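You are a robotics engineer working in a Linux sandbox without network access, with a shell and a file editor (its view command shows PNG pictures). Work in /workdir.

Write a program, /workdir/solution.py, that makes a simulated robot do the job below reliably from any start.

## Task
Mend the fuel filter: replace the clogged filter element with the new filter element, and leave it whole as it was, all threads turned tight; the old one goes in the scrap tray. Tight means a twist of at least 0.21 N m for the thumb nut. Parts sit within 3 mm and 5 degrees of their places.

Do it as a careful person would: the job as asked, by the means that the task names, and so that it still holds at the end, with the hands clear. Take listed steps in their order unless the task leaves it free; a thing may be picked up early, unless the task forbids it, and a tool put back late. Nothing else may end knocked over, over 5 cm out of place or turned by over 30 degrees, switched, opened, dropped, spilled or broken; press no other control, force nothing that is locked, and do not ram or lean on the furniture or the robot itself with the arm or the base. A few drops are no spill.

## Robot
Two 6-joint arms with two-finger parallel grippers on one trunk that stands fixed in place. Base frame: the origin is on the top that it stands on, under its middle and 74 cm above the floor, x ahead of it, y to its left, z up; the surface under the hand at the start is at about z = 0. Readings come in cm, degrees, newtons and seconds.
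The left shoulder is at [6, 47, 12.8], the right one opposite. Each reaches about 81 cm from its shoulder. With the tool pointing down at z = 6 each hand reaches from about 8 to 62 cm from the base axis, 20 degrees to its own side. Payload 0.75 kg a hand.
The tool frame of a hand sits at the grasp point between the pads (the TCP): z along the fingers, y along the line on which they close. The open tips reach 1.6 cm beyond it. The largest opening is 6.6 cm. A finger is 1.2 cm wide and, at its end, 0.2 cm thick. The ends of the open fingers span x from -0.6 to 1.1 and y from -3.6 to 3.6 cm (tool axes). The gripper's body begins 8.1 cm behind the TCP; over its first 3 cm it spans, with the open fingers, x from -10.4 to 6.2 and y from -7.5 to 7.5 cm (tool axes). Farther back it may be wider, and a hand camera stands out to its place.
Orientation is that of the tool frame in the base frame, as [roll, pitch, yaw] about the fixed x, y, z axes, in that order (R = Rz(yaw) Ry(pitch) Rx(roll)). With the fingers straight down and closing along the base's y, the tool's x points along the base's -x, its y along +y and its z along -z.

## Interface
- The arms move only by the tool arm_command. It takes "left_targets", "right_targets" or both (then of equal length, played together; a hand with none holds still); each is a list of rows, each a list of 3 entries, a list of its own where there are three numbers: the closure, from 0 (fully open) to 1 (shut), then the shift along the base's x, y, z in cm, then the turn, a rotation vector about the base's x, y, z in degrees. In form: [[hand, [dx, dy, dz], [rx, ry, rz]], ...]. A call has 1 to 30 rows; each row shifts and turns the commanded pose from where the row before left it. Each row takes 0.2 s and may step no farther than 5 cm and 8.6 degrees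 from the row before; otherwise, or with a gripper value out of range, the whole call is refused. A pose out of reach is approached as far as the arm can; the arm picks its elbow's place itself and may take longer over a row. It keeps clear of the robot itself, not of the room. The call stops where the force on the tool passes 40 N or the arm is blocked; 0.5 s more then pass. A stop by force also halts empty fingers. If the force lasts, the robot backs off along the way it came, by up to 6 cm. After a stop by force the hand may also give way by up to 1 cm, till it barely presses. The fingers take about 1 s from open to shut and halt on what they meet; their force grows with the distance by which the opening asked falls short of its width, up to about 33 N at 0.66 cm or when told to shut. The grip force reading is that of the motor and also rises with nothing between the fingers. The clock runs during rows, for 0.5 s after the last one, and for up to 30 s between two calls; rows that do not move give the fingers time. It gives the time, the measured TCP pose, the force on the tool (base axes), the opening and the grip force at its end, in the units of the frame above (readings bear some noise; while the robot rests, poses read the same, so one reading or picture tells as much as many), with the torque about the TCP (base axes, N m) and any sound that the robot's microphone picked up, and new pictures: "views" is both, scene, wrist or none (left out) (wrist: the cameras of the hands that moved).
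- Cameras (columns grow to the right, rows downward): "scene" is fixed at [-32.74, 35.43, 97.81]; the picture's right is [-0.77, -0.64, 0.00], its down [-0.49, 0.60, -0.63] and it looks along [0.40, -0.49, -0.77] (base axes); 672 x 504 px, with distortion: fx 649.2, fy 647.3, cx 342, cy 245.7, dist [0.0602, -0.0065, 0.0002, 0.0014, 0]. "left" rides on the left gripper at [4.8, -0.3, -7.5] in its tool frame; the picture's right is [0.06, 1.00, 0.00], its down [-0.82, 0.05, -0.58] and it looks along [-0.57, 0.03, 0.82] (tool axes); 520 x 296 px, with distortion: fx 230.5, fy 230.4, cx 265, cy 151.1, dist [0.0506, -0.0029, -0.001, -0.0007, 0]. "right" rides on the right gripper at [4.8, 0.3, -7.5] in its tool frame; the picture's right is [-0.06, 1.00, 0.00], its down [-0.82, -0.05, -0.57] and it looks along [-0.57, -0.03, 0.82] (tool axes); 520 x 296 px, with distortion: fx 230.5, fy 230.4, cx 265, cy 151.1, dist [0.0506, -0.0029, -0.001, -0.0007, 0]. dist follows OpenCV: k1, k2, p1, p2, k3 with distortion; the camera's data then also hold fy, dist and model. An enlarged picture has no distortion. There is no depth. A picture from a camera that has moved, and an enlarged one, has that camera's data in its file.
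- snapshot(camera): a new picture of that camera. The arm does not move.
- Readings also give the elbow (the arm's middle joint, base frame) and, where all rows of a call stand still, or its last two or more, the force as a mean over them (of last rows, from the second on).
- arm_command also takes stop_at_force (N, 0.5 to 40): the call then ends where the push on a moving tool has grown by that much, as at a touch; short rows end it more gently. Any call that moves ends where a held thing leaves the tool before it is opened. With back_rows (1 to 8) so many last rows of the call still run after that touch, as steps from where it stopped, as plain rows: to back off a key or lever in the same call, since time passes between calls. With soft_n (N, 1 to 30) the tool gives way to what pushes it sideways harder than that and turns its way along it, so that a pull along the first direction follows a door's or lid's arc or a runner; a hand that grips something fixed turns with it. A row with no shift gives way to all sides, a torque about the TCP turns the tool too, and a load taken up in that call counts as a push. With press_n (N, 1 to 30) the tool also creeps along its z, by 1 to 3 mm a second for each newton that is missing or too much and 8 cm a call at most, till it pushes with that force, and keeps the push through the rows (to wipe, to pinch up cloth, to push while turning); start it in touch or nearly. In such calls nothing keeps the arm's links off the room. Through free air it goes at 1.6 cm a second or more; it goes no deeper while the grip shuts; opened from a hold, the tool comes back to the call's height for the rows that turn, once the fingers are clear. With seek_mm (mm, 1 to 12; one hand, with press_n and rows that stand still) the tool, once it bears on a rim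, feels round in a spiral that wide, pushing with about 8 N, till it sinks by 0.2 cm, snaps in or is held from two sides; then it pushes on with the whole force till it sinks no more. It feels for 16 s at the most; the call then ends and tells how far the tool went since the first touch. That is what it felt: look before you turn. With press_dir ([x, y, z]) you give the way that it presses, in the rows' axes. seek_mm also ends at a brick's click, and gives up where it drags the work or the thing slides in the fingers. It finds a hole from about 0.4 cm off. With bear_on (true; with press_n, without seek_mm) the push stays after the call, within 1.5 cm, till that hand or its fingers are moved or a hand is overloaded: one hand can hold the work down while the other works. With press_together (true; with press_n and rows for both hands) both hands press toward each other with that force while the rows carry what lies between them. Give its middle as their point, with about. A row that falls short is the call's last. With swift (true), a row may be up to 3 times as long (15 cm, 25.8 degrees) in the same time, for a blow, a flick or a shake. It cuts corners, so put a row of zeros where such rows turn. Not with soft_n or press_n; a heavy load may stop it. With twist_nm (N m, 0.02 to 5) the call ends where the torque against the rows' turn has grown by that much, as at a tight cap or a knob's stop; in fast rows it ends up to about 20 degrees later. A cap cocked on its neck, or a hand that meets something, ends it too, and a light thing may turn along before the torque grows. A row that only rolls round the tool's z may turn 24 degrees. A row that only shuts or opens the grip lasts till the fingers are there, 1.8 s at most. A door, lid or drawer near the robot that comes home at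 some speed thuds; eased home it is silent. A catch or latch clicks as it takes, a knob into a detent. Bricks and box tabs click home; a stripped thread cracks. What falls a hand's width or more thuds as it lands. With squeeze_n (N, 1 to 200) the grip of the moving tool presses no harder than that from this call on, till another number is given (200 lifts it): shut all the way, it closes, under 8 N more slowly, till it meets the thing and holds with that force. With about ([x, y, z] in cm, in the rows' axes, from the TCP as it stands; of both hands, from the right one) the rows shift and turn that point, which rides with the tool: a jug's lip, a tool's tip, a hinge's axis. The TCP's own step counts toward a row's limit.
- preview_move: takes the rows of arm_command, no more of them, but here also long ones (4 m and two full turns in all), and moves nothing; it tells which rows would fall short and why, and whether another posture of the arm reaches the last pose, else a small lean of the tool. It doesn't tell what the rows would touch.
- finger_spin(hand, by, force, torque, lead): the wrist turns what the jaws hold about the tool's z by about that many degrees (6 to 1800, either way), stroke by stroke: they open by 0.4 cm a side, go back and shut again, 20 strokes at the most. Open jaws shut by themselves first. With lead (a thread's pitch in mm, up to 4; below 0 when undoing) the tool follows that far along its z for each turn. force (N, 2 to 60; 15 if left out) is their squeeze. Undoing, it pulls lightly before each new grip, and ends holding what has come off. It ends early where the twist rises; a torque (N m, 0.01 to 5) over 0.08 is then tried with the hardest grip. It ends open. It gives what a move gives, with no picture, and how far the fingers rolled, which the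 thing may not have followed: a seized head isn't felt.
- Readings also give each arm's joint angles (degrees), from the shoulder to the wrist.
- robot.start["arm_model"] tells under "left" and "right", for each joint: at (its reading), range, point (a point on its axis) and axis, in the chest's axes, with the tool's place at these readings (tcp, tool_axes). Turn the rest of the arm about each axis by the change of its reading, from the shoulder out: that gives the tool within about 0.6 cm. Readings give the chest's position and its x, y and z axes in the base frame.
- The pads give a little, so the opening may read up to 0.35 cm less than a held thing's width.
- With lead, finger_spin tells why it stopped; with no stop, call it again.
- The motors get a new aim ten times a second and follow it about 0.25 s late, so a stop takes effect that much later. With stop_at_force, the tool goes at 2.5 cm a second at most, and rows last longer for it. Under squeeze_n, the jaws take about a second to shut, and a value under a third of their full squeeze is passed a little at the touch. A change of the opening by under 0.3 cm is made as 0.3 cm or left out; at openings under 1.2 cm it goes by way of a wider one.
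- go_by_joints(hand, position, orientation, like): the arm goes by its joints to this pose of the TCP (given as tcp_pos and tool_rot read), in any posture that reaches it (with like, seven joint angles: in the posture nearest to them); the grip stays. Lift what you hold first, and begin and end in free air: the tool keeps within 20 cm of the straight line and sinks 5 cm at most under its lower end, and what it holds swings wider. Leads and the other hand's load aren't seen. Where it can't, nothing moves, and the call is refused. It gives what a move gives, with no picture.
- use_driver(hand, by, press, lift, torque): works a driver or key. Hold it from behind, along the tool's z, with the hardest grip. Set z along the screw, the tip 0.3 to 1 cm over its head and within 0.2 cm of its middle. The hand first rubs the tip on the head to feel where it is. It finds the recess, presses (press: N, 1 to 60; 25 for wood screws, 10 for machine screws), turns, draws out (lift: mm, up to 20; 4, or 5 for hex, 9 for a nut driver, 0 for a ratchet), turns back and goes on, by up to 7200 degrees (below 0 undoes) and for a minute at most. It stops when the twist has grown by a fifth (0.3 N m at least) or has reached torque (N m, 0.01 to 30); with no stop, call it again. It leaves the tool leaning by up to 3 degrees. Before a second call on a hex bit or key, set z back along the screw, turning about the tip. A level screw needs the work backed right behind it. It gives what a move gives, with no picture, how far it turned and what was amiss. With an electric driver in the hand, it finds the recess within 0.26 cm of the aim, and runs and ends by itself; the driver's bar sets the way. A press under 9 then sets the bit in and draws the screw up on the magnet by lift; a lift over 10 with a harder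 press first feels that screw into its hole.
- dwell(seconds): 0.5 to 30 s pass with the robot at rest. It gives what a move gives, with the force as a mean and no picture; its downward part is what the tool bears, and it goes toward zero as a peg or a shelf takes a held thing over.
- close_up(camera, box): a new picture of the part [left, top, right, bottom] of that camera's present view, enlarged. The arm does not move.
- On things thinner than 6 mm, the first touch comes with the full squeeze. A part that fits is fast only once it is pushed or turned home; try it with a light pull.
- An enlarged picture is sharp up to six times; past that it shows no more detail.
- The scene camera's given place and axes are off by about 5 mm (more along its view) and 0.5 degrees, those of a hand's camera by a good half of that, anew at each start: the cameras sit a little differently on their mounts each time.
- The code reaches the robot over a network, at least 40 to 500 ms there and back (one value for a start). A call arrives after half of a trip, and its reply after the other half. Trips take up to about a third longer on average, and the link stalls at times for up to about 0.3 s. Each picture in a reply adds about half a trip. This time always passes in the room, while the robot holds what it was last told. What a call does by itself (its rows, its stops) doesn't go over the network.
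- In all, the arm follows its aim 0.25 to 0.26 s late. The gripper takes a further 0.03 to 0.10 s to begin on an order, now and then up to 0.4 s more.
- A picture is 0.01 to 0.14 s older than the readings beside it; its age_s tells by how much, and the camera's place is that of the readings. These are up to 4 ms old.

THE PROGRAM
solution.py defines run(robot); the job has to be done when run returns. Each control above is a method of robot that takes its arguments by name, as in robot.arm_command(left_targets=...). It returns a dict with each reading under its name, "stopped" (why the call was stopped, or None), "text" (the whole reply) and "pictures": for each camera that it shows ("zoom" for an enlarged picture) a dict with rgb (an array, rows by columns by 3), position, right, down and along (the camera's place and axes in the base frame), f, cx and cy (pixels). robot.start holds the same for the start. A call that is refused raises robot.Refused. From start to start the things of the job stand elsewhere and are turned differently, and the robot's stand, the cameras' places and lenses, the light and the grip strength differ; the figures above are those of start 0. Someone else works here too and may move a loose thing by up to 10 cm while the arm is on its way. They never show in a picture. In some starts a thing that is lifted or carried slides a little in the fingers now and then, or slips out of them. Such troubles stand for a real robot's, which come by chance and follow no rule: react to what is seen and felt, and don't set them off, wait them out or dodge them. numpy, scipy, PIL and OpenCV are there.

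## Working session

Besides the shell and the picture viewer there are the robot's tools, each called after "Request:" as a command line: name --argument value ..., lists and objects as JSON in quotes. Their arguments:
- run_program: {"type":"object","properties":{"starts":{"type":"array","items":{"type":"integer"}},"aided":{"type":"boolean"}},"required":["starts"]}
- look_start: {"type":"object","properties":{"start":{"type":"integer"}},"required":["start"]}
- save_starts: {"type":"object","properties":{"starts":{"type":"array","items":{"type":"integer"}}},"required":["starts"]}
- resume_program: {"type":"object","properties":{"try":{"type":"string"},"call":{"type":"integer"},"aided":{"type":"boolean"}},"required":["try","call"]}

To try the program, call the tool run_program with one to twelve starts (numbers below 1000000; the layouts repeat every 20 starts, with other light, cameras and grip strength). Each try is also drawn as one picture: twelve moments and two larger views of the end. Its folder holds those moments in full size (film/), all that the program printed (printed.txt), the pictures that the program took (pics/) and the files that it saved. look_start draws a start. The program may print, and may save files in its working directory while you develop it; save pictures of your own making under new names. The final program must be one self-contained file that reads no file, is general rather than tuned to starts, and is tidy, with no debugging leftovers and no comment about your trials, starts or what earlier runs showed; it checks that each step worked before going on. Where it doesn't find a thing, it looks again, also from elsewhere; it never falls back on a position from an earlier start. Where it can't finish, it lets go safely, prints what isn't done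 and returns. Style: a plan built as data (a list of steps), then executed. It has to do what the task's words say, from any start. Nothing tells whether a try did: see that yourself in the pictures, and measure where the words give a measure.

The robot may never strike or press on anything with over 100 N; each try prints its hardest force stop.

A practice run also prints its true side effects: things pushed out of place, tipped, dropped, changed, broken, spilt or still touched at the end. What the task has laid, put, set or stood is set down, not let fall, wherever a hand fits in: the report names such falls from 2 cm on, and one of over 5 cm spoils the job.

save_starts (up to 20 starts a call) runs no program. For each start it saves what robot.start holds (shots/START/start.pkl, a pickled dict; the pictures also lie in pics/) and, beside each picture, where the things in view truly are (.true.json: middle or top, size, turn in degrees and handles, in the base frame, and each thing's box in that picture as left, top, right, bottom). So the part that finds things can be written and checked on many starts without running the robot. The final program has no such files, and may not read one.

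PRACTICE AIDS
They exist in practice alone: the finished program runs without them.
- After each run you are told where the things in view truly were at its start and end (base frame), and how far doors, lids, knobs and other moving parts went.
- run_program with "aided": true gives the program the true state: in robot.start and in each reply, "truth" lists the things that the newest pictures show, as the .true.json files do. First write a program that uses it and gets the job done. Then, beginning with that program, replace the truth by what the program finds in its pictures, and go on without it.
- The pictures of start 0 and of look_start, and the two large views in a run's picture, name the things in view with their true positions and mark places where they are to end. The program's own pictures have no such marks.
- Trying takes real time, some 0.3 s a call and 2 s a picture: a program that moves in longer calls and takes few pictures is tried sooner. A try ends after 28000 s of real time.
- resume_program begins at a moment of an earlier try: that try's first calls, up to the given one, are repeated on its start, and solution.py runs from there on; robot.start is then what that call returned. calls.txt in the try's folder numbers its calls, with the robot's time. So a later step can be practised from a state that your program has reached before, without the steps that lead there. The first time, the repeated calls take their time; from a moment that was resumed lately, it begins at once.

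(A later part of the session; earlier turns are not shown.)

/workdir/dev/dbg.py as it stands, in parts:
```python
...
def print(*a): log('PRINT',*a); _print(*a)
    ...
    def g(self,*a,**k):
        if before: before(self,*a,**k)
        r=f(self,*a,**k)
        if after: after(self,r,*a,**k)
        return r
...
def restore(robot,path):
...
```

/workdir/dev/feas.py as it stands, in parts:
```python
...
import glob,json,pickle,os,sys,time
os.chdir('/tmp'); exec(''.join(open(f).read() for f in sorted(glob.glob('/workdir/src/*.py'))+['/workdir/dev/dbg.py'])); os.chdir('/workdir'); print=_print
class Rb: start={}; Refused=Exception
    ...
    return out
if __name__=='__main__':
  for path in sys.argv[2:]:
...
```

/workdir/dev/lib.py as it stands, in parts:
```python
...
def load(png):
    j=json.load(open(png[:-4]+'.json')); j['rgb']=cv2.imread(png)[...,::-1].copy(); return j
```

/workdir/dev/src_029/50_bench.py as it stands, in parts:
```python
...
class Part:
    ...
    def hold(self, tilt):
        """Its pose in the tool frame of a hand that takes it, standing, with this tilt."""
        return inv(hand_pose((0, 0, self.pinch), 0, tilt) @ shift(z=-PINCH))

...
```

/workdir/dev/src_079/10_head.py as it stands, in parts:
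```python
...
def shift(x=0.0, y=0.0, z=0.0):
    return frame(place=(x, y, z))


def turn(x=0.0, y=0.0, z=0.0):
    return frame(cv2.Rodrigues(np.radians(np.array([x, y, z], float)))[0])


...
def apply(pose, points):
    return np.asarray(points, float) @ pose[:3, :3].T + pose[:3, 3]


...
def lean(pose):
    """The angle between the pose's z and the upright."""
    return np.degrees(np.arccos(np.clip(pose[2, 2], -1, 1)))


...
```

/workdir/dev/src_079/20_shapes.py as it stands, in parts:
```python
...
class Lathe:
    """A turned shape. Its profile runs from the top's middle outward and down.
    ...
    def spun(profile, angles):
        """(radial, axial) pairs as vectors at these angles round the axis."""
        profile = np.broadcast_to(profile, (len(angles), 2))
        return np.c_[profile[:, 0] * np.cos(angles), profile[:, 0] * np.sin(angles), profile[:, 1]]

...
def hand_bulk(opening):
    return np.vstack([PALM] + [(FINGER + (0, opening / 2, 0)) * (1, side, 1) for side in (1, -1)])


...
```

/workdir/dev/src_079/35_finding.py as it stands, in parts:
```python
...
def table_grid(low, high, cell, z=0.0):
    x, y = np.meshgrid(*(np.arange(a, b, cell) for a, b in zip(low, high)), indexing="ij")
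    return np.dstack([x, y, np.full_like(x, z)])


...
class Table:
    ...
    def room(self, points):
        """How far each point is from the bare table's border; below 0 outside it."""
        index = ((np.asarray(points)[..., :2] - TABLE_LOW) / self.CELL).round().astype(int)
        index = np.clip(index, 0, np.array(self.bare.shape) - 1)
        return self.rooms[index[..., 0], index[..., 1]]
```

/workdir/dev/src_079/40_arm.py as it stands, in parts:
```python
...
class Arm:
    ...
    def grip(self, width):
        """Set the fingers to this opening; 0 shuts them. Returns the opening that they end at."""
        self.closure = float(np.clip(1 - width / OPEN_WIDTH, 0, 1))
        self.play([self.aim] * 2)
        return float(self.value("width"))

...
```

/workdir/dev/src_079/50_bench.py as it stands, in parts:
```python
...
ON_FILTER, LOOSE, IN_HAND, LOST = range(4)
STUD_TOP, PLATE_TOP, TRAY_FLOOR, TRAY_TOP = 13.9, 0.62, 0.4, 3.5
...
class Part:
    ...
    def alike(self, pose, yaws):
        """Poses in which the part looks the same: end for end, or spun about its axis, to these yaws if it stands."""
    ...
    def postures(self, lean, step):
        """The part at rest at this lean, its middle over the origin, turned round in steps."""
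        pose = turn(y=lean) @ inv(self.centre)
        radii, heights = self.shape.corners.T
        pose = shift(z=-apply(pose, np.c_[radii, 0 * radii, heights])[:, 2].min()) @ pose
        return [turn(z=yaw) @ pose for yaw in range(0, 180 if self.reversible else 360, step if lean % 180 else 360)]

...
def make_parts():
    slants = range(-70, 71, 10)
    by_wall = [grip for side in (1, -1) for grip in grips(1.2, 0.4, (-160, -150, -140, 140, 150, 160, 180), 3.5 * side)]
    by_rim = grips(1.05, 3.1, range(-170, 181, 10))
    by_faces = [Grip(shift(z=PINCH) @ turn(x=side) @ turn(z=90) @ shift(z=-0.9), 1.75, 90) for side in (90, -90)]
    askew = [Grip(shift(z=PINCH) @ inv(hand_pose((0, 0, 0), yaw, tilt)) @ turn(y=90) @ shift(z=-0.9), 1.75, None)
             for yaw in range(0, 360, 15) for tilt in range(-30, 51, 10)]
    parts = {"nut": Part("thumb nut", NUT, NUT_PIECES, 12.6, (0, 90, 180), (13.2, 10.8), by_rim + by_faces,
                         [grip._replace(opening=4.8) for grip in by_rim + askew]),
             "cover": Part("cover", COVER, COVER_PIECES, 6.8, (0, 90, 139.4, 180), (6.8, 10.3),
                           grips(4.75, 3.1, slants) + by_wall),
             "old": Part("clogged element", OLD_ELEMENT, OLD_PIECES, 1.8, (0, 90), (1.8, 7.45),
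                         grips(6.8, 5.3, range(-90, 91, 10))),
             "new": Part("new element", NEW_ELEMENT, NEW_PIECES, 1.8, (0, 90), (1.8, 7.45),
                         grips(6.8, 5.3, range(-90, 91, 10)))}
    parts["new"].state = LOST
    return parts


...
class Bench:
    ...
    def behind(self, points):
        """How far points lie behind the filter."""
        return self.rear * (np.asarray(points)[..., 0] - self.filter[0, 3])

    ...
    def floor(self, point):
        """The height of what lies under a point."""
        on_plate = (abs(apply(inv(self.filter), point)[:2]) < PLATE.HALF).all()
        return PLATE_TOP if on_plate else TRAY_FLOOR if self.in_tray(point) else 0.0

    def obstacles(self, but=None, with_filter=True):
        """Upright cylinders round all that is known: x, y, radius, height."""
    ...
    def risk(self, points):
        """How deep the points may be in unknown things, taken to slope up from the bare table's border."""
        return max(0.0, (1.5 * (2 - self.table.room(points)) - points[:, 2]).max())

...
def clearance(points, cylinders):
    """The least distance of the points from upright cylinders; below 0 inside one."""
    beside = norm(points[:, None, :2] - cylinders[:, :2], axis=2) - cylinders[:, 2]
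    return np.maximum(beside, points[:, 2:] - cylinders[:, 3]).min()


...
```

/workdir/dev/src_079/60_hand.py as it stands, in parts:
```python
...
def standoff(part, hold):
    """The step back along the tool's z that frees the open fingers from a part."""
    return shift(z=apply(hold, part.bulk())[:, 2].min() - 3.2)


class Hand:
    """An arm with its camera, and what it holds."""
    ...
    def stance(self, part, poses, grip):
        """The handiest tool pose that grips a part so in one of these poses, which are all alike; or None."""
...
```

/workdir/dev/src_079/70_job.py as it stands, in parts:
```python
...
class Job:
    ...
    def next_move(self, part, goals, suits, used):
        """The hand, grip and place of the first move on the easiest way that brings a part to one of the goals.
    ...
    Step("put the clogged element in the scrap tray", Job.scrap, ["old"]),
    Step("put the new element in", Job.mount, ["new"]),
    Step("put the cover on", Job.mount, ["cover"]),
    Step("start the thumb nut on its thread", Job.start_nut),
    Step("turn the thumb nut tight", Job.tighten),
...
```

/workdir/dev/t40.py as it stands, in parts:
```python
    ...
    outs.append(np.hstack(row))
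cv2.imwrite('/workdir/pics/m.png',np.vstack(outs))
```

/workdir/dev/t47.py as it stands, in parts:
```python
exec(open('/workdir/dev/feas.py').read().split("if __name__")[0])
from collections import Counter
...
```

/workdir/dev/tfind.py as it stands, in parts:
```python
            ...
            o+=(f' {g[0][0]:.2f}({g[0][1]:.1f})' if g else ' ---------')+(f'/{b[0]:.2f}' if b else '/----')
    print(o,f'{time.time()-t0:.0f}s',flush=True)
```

```bash
cd /workdir && cat > dev/study.py <<'EOF'
# study.py SRC out n layouts... : planner on random fallen poses; no-grip cases and depth in the true leaflet
import sys
src=sys.argv[1]
exec(open('/workdir/dev/feas.py').read().split("if __name__")[0].replace('/workdir/src/',src+'/'))
def truths(n):
    T={}
    for m in (n,n+20):
      for c in ('scene','left','right'):
        for t in json.load(open(f'/workdir/shots/{m}/pics/000_{c}.true.json'))['things']: T[t['name']]=t
    return T
STATES=pickle.load(open('/workdir/dev/states.pkl','rb'))
STEP=dict(nut='start the thumb nut on its thread',cover='put the cover on',new='put the new element in')
LE=dict(nut=[0,180,90],cover=[0,90,90,139.4,180],new=[90])
_st=Hand.stance; CACHE={}
def _cst(s,part,poses,grip,*a):
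    k=(s.arm.side,poses[:2].round(4).tobytes(),len(poses),grip.hold.tobytes(),grip.opening,a)
    if k not in CACHE: CACHE[k]=_st(s,part,poses,grip,*a)
    return CACHE[k]
Hand.stance=_cst
def board_gap(Lp,pts):
    x=apply(inv(Lp),pts); ins=(abs(x[:,0])<22)&(abs(x[:,1])<11)&(x[:,1]>-12)
    return (np.where(x[ins,1]+9.65<16.6,(x[ins,2]-(x[ins,1]+9.65)*1.6)*0.53,x[ins,2]-26.5)).min() if ins.any() else 9
def spots(job,key,n,Lp,seed=0):
    rng=np.random.default_rng(seed); b=job.bench; p=b.parts[key]; p.state=LOST; F=b.filter[:3,3]; ob=b.obstacles(); out=[]
    while len(out)<n:
        spot=F+rng.normal(0,11,3)*(1,1,0); l=LE[key][rng.integers(len(LE[key]))]
        pose=shift(*spot[:2],b.floor(spot))@turn(z=rng.uniform(0,360))@p.postures(l,360)[0]
        pts=apply(pose,np.vstack([Lathe.spun(c,np.arange(12)*np.pi/6) for c in p.shape.corners]))
        if clearance(pts,ob)<0.05 or b.behind(spot)<-27 or len({b.floor(x) for x in pts})>1 or (Lp is not None and (board_gap(Lp,pts)<0.1 or apply(inv(Lp),spot)[1]>-9)): continue
        out.append((spot,l,pose))
    return out
if __name__=='__main__':
  n=int(sys.argv[3]); R=[]; keys=os.environ.get('KEYS','nut,cover,new').split(',')
  for lay in map(int,sys.argv[4:]):
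    run,st=STATES[lay]; T=truths(lay)
    for key in keys:
        job=restore(Rb,f'{run}/state_{st[STEP[key]]}.pkl'); b=job.bench; p=b.parts[key]; CACHE.clear(); t0=time.time()
        b.rear=-1 if lay==19 else 1
        for h in job.hands: h.barred=[]
        b.fixtures=b.fixtures[:3]
        off=b.filter[:2,3]-T['thumb nut']['centre'][:2]; L=T.get('leaflet')
        Lp=shift(*(np.array(L['centre'][:2])+off))@turn(z=L['yaw']) if L else None
        goals=[b.filter@shift(z=STUD_TOP if key=='nut' else p.seat)]
        suits=(lambda h,g: h is job.main and g.tilt==0) if key=='nut' else (lambda h,g: g.tilt in range(31))
        line=''
        for spot,l,pose in spots(job,key,n,Lp):
            p.state,p.pose=LOOSE,pose; used=[]; gap=9; res='L'; first=None
            for k in range(6):
                try: hand,grip,place=job.next_move(p,goals,suits,used)
                except Trouble: res='X'; break
                for where in (p.pose,place):
                    s=hand.stance(p,hand.alike(p,where),grip) or hand.stance(p,hand.alike(p,where,range(-135,136,5)),grip)
                    if s is None: continue
                    first=first or (hand.arm.side,grip.tilt,round(180-lean(s.pose)),round(s.effort,1))
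                    if Lp is not None: gap=min([gap]+[board_gap(Lp,apply(s.pose@q,hand_bulk(grip.opening))) for q in (shift(),standoff(p,grip.hold)@shift(z=-2))])
                if place is goals[0]: res=str(k); break
                used.append(place); p.pose=place
            R.append(dict(lay=lay,key=key,spot=spot,lean=l,pose=pose,res=res,gap=gap,first=first,F=b.filter[:3,3])); line+=res if gap>-0.5 else '!' if gap<-2.5 else '~'
        print(lay,key,line,f'{time.time()-t0:.0f}s',flush=True)
  pickle.dump(R,open(sys.argv[2],'wb'))
EOF
export OMP_NUM_THREADS=1 OPENBLAS_NUM_THREADS=1
(timeout 570 python3 dev/study.py /workdir/dev/src_079 /tmp/a0.pkl 60 13 16 3 5 > /tmp/a0.txt 2>&1 &
timeout 570 python3 dev/study.py /workdir/dev/src_079 /tmp/a1.pkl 60 0 4 2 17 > /tmp/a1.txt 2>&1; wait); cat /tmp/a0.txt /tmp/a1.txt
```

```text
13 nut 2100222022022220122331013310202210022010X00231~223222012!022 39s
13 cover 222200!221122002201122201202002221122022!2102221121222222221 32s
13 new 11~1111X1~12111111!1111X1121111111!11121111X111X1X11111121!1 22s
16 nut !!02!0X20!2!X0X2!!~1XX10!!!!0X0!01002X!!!X!201!!~!!~1!!!!!2! 41s
16 cover 001120X!01122100022X!22~2~0222!212122!22X!1X2!121~202X10~112 29s
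16 new !11!1X11!1111!111111111!!!1!11!~11X1111!!1!!1!1!111!!X!11211 23s
3 nut 210022012221~21!1131~002210202012011220~1~22~20101112022211! 29s
3 cover 2222212222012220202120212102112!2200212202212!222022101!1111 32s
3 new 111111111121111111212111111111121112111111111111111111111111 27s
5 nut 210022!02202222201222300311~02221002201~2001212~!22011202220 32s
5 cover 222~020!22211220211222201202002212022!X102221110222221221021 31s
5 new 1111!2111211!1122112111221212111!1~1111111X121112!1112122111 25s
0 nut 210220X2022220X223~!01~310~021002201~X002122~222012210222012 38s
0 cover 00122112002201122012000222!2202221210221!0222222221222121220 32s
0 new 11~11!X11~1!111111111X1!211!!111~11!111211!X112111X111111111 23s
4 nut 320231121!22~211222~~~12411140311212211211111!433~0122~330!1 37s
4 cover 22200~~212~2022201220210002~2~022!12~2~222022202!022212111~1 36s
4 new 11111111111111112112~111111111111111211112111111111112121111 27s
2 nut 220231121~22221122231124111403~1123122111211111~243310122132 36s
2 cover 222002221220022201122021200022222202211102221222X11212220222 35s
2 new 121112111121211111111112111211111111121111111111111111112111 28s
17 nut 2102201202~222012213013110!0222102202201200121~2222011202220 32s
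17 cover 22200!221122222011220212000222122022111022111021122122210212 31s
17 new 11211111111~1121~11111111121111211~111!111111112111X11211111 26s
```

```bash
cd /workdir && sed -n 105,150p src/35_finding.py; cat > dev/t48.py <<'EOF'
import sys; sys.argv=['x','/workdir/dev/src_079']
exec(open('/workdir/dev/study.py').read().split("if __name__=='__main__'")[0])
R=pickle.load(open('/tmp/a0.pkl','rb'))+pickle.load(open('/tmp/a1.pkl','rb'))
ims=[]
for lay in (13,16,3,5,0,4,2,17):
    run,st=STATES[lay]; T=truths(lay); job=restore(Rb,f"{run}/state_{st[STEP['nut']]}.pkl"); b=job.bench
    off=b.filter[:2,3]-T['thumb nut']['centre'][:2]; L=T['leaflet']; Lp=shift(*(np.array(L['centre'][:2])+off))@turn(z=L['yaw'])
    g=table_grid((-20,-50),(65,45),0.2); room=b.table.room(g.reshape(-1,3)).reshape(g.shape[:2])
    im=cv2.cvtColor(np.where(room>0,200,90).astype(np.uint8),cv2.COLOR_GRAY2BGR)
    px=lambda p:(int((p[1]+50)/0.2),int((p[0]+20)/0.2))
    c=apply(Lp,[(-22,-9.65,0),(22,-9.65,0),(22,9.65,0),(-22,9.65,0)]); cv2.polylines(im,[np.array([px(p) for p in c])],True,(255,0,0),1)
    cv2.circle(im,px(b.filter[:3,3]),19,(0,0,0),2); cv2.circle(im,px((0,0)),22,(0,0,0),1)
    for r in R:
        if r['lay']==lay:
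            col=(0,0,0) if r['res']=='X' else (0,0,255) if r['gap']<-2.5 else (0,160,255) if r['gap']<-0.5 else (0,160,0)
            cv2.drawMarker(im,px(r['spot']),col,dict(nut=cv2.MARKER_CROSS,cover=cv2.MARKER_SQUARE,new=cv2.MARKER_TRIANGLE_UP)[r['key']],7,1 if col==(0,160,0) else 2)
    im=np.ascontiguousarray(im[::-1,::-1]); cv2.putText(im,str(lay),(5,20),0,.7,(255,0,255),2); ims.append(im)
cv2.imwrite('/workdir/pics/m.png',np.vstack([np.hstack(ims[:4]),np.hstack(ims[4:])]))
EOF
python3 dev/t48.py
```

```text
            kept.append(match)
    return kept


FILTER_PIECES = [(block(6.5, 5, 0, 0.6), BLACK), (drum(3.7, 0.6, 10.8), BLACK),
                 (drum(1.6, 10.8, 13.2), BLACK), (drum(1.6, 13.2, 14.4), YELLOW)]
NEW_PIECES = [(drum(2.7, 0, 0.3), BLACK), (drum(2.65, 0.3, 7.9), YELLOW), (drum(2.7, 7.9, 8.2), BLACK)]
OLD_PIECES = [(drum(2.7, 0, 8.2), BLACK)]
COVER_PIECES = [(drum(3.7, 0, 4), BLACK), (drum(1.6, 4, 5.8), BLACK)]
NUT_PIECES = [(drum(1.6, 0.5, 1.8), YELLOW)]
TRAY_PIECES = [(block(7.5, 6.5, 0, 3.5), RED)]


class Table:
    """Where the pictures have shown bare table."""

    CELL = 0.5

    def __init__(self):
        self.grid = table_grid(TABLE_LOW, TABLE_HIGH, self.CELL)
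        self.bare = np.zeros(self.grid.shape[:2], np.uint8)
        self.rooms = np.zeros(self.bare.shape)

    def add(self, view):
        colour = balanced(view)
        light = colour.mean(2) + 0.01
        relief = cv2.morphologyEx(light, cv2.MORPH_GRADIENT, np.ones((3, 3)))
        even = (light > 0.5) & (np.ptp(colour, axis=2) < 0.13 * light) & (relief < 0.09 * light)
        seen = top_view(view, cv2.erode(np.uint8(even), np.ones((3, 3))), self.grid, 0)
        disc = cv2.getStructuringElement(cv2.MORPH_ELLIPSE, (11, 11))
        self.note(self.bare | cv2.morphologyEx(seen, cv2.MORPH_OPEN, disc))

    def strike_out(self, place):
        self.note(self.bare & (norm(self.grid[..., :2] - place[:2, 3], axis=2) > 4))

    def note(self, bare):
        inside, outside = (cv2.distanceTransform(cells, cv2.DIST_L2, 5) for cells in (bare, 1 - bare))
        self.bare, self.rooms = bare, (inside - outside) * self.CELL

    def room(self, points):
        """How far each point is from the bare table's border; below 0 outside it."""
        index = ((np.asarray(points)[..., :2] - TABLE_LOW) / self.CELL).round().astype(int)
        index = np.clip(index, 0, np.array(self.bare.shape) - 1)
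        return self.rooms[index[..., 0], index[..., 1]]
```

View /workdir/pics/m.png

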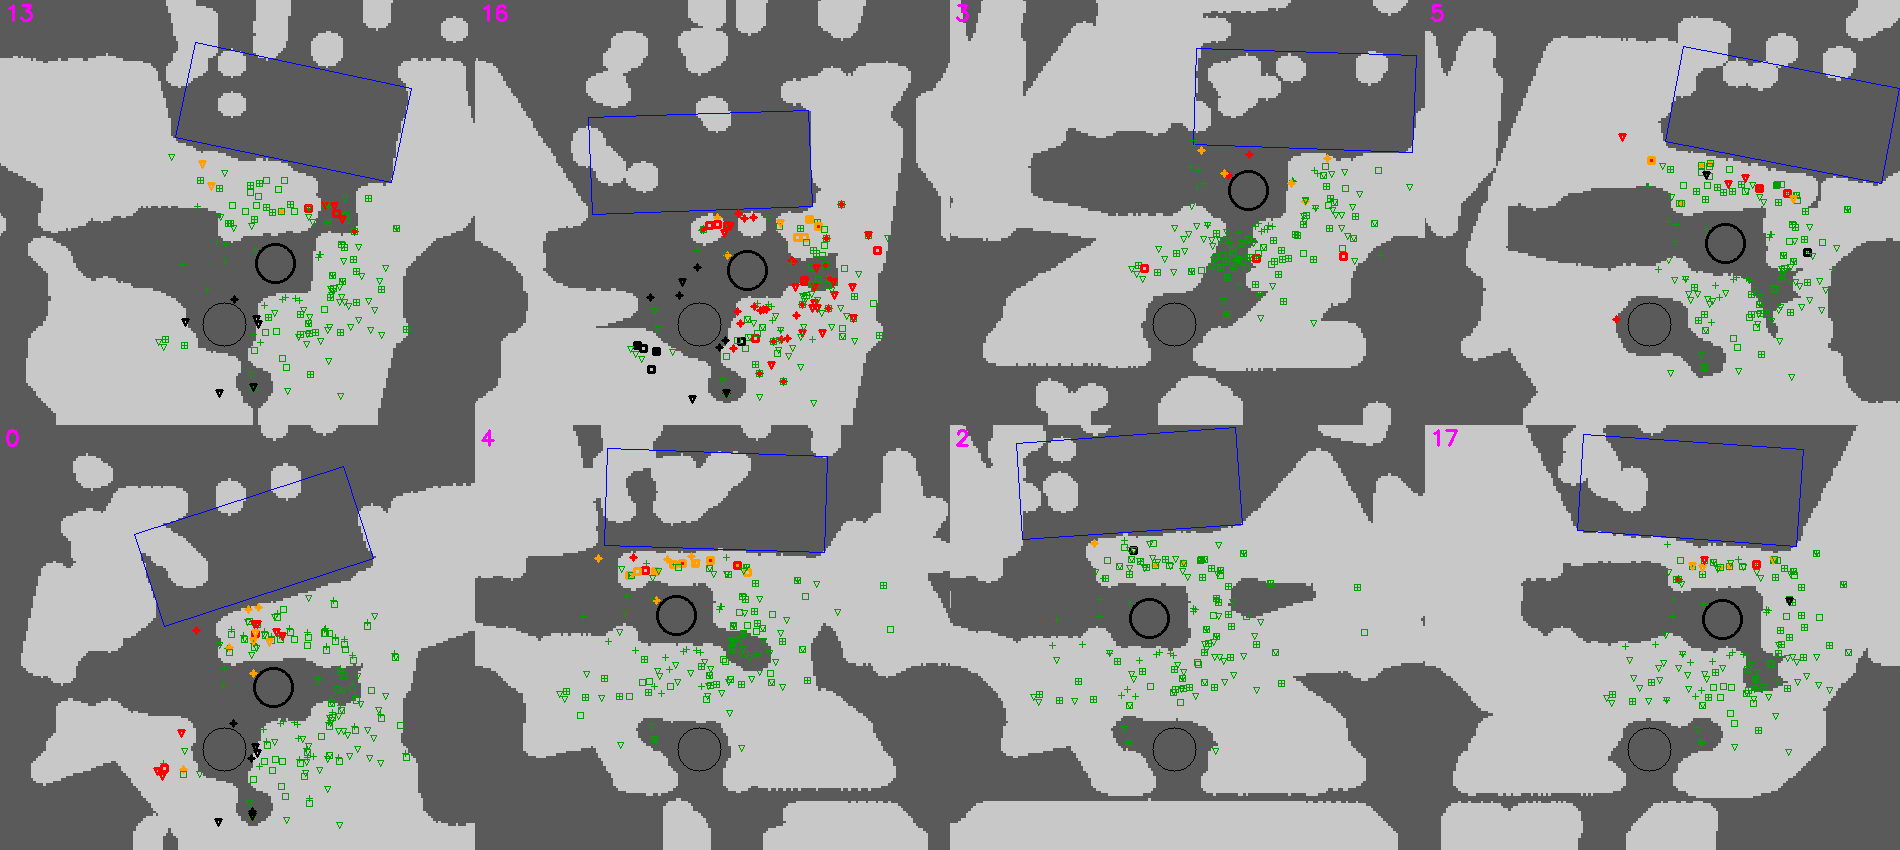

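```bash
cd /workdir && cat > dev/t49.py <<'EOF'
import sys; sys.argv=['x','/workdir/dev/src_079']
exec(open('/workdir/dev/study.py').read().split("if __name__=='__main__'")[0])
R=pickle.load(open('/tmp/a0.pkl','rb'))+pickle.load(open('/tmp/a1.pkl','rb'))
for lay in (13,16,5,0):
  for key in ('nut','cover','new'):
    run,st=STATES[lay]; T=truths(lay); job=restore(Rb,f"{run}/state_{st[STEP[key]]}.pkl"); b=job.bench; p=b.parts[key]; CACHE.clear(); b.fixtures=b.fixtures[:3]
    for h in job.hands: h.barred=[]
    off=b.filter[:2,3]-T['thumb nut']['centre'][:2]; L=T['leaflet']; Lp=shift(*(np.array(L['centre'][:2])+off))@turn(z=L['yaw'])
    goals=[b.filter@shift(z=STUD_TOP if key=='nut' else p.seat)]
    suits=(lambda h,g: h is job.main and g.tilt==0) if key=='nut' else (lambda h,g: g.tilt in range(31))
    for r in [r for r in R if r['lay']==lay and r['key']==key and r['gap']<-2.5][:4]:
        p.state,p.pose=LOOSE,r['pose']; used=[]; line=f"{lay} {key} {r['spot'][:2].round()} {r['lean']}:"
        for k in range(6):
            try: hand,grip,place=job.next_move(p,goals,suits,used)
            except Trouble: break
            for nm,where in (('pick',p.pose),('put',place)):
                s=hand.stance(p,hand.alike(p,where),grip); P=[apply(s.pose@q,hand_bulk(grip.opening)) for q in (shift(),standoff(p,grip.hold)@shift(z=-2))]
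                g=[board_gap(Lp,x) for x in P]
                if min(g)<-0.5: line+=f" [{k} {nm} {hand.arm.side[0]} at {where[:2,3].round()} tilt {180-lean(s.pose):.0f} eff {s.effort:.0f} gap {g[0]:.1f},{g[1]:.1f} risk {b.risk(P[0]):.1f},{b.risk(P[1]):.1f}]"
            if place is goals[0]: break
            used.append(place); p.pose=place
        print(line,flush=True)
EOF
OMP_NUM_THREADS=1 python3 dev/t49.py
```

```text
13 nut [ 19. -26.] 90: [0 pick r at [ 18. -26.] tilt 50 eff 19 gap -1.7,-3.3 risk 7.5,9.6]
13 cover [ 23. -17.] 90: [0 pick r at [ 21. -16.] tilt 40 eff 18 gap -1.5,-2.5 risk 9.0,8.3]
13 cover [ 22. -22.] 90: [0 pick r at [ 20. -20.] tilt 47 eff 14 gap -3.3,2.1 risk 2.9,0.0]
13 new [ 24. -20.] 90: [0 pick r at [ 23. -16.] tilt 50 eff 17 gap -3.6,-0.8 risk 6.4,1.0]
13 new [ 21. -23.] 90: [0 pick r at [ 18. -21.] tilt 42 eff 15 gap -4.3,-4.4 risk 5.8,0.0]
13 new [ 24. -22.] 90: [0 pick r at [ 22. -18.] tilt 50 eff 17 gap -4.4,-1.6 risk 6.5,1.8]
16 nut [ -3. -16.] 180: [2 pick r at [ 32. -30.] tilt 0 eff 0 gap -7.1,-4.5 risk 0.0,0.0]
16 nut [ -3. -18.] 90: [1 pick r at [ 32. -30.] tilt 0 eff 0 gap -7.1,-4.5 risk 0.0,0.0]
16 nut [  4. -11.] 180: [2 pick r at [ 32. -30.] tilt 0 eff 0 gap -7.1,-4.5 risk 0.0,0.0]
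16 nut [21. -9.] 90: [0 pick r at [22. -9.] tilt 10 eff 9 gap -3.9,-1.7 risk 6.5,0.8]
16 cover [  9. -21.] 139.4: [2 pick r at [ 32. -30.] tilt 0 eff 0 gap -5.1,-2.4 risk 0.0,0.0]
16 cover [20. -5.] 180: [0 pick r at [20. -5.] tilt 40 eff 17 gap -6.2,-11.0 risk 8.7,4.8]
16 cover [ -3. -11.] 90: [2 pick r at [ 32. -30.] tilt 0 eff 0 gap -5.1,-2.4 risk 0.0,0.0]
16 cover [20. -3.] 180: [0 pick r at [20. -3.] tilt 40 eff 15 gap -5.9,-4.7 risk 7.3,4.6]
16 new [  3. -23.] 90: [1 pick r at [ 32. -30.] tilt 0 eff 0 gap -4.0,-1.2 risk 0.0,0.0]
16 new [ 18. -34.] 90: [1 pick r at [ 32. -30.] tilt 0 eff 0 gap -4.0,-1.2 risk 0.0,0.0]
16 new [  9. -21.] 90: [1 pick r at [ 32. -30.] tilt 0 eff 0 gap -4.0,-1.2 risk 0.0,0.0]
16 new [  7. -23.] 90: [1 pick r at [ 32. -30.] tilt 0 eff 0 gap -4.0,-1.2 risk 0.0,0.0]
5 nut [33. -0.] 180: [1 pick r at [34.  5.] tilt 50 eff 17 gap -3.9,-2.8 risk 7.0,5.8]
5 nut [1. 7.] 180: [1 pick r at [34.  5.] tilt 50 eff 17 gap -3.9,-2.8 risk 7.0,5.8]
5 cover [ 27. -22.] 90: [0 pick r at [ 25. -21.] tilt 30 eff 15 gap -5.3,-5.1 risk 9.0,0.6]
5 cover [ 26. -28.] 90: [0 pick r at [ 24. -26.] tilt 42 eff 20 gap -3.3,-3.4 risk 10.3,5.5]
5 new [ 27. -22.] 90: [0 pick r at [ 23. -22.] tilt 30 eff 13 gap -6.6,-6.3 risk 7.0,2.9]
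5 new [ 28. -16.] 90: [0 pick r at [ 24. -15.] tilt 47 eff 42 gap -9.1,-18.2 risk 9.8,8.4]
5 new [37.  5.] 90: [0 pick r at [38.  1.] tilt 42 eff 20 gap -3.0,-0.3 risk 8.3,4.6]
5 new [ 29. -19.] 90: [0 pick r at [ 28. -15.] tilt 33 eff 14 gap -2.6,-0.3 risk 7.2,3.7]
0 nut [24.  6.] 0: [0 pick l at [24.  6.] tilt 30 eff 20 gap -4.0,-3.8 risk 11.3,5.2]
0 cover [-4. 12.] 90: [0 put l at [ 24. -10.] tilt 50 eff 18 gap -3.0,-3.9 risk 5.7,1.2]
0 cover [23. -6.] 90: [0 put l at [ 24. -10.] tilt 60 eff 20 gap -2.7,-3.5 risk 7.8,5.4]
0 new [3. 9.] 90: [0 put l at [ 24. -10.] tilt 50 eff 16 gap -2.0,-2.8 risk 3.7,0.0]
0 new [ 23. -10.] 90: [0 pick r at [ 19. -10.] tilt 30 eff 15 gap -2.8,-2.3 risk 8.4,5.8]
0 new [-5. 12.] 90: [0 put l at [ 24. -10.] tilt 50 eff 16 gap -2.0,-2.8 risk 3.7,0.0]
0 new [-4. 13.] 90: [0 put l at [ 24. -10.] tilt 50 eff 16 gap -2.0,-2.8 risk 3.7,0.0]
```

```bash
cd /workdir && cmp solution.py dev/clean_079.py && echo same && wc -l solution.py src/* && ls runs | tail -5
```

```text
same
  1945 solution.py
   119 src/10_head.py
   166 src/20_shapes.py
   149 src/30_vision.py
   150 src/35_finding.py
   194 src/40_arm.py
   107 src/45_eyes.py
   207 src/50_bench.py
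   402 src/60_hand.py
    92 src/65_nut.py
   361 src/70_job.py
  3892 total
080_start8015
080_start8016
080_start8017
080_start8018
080_start8019
```

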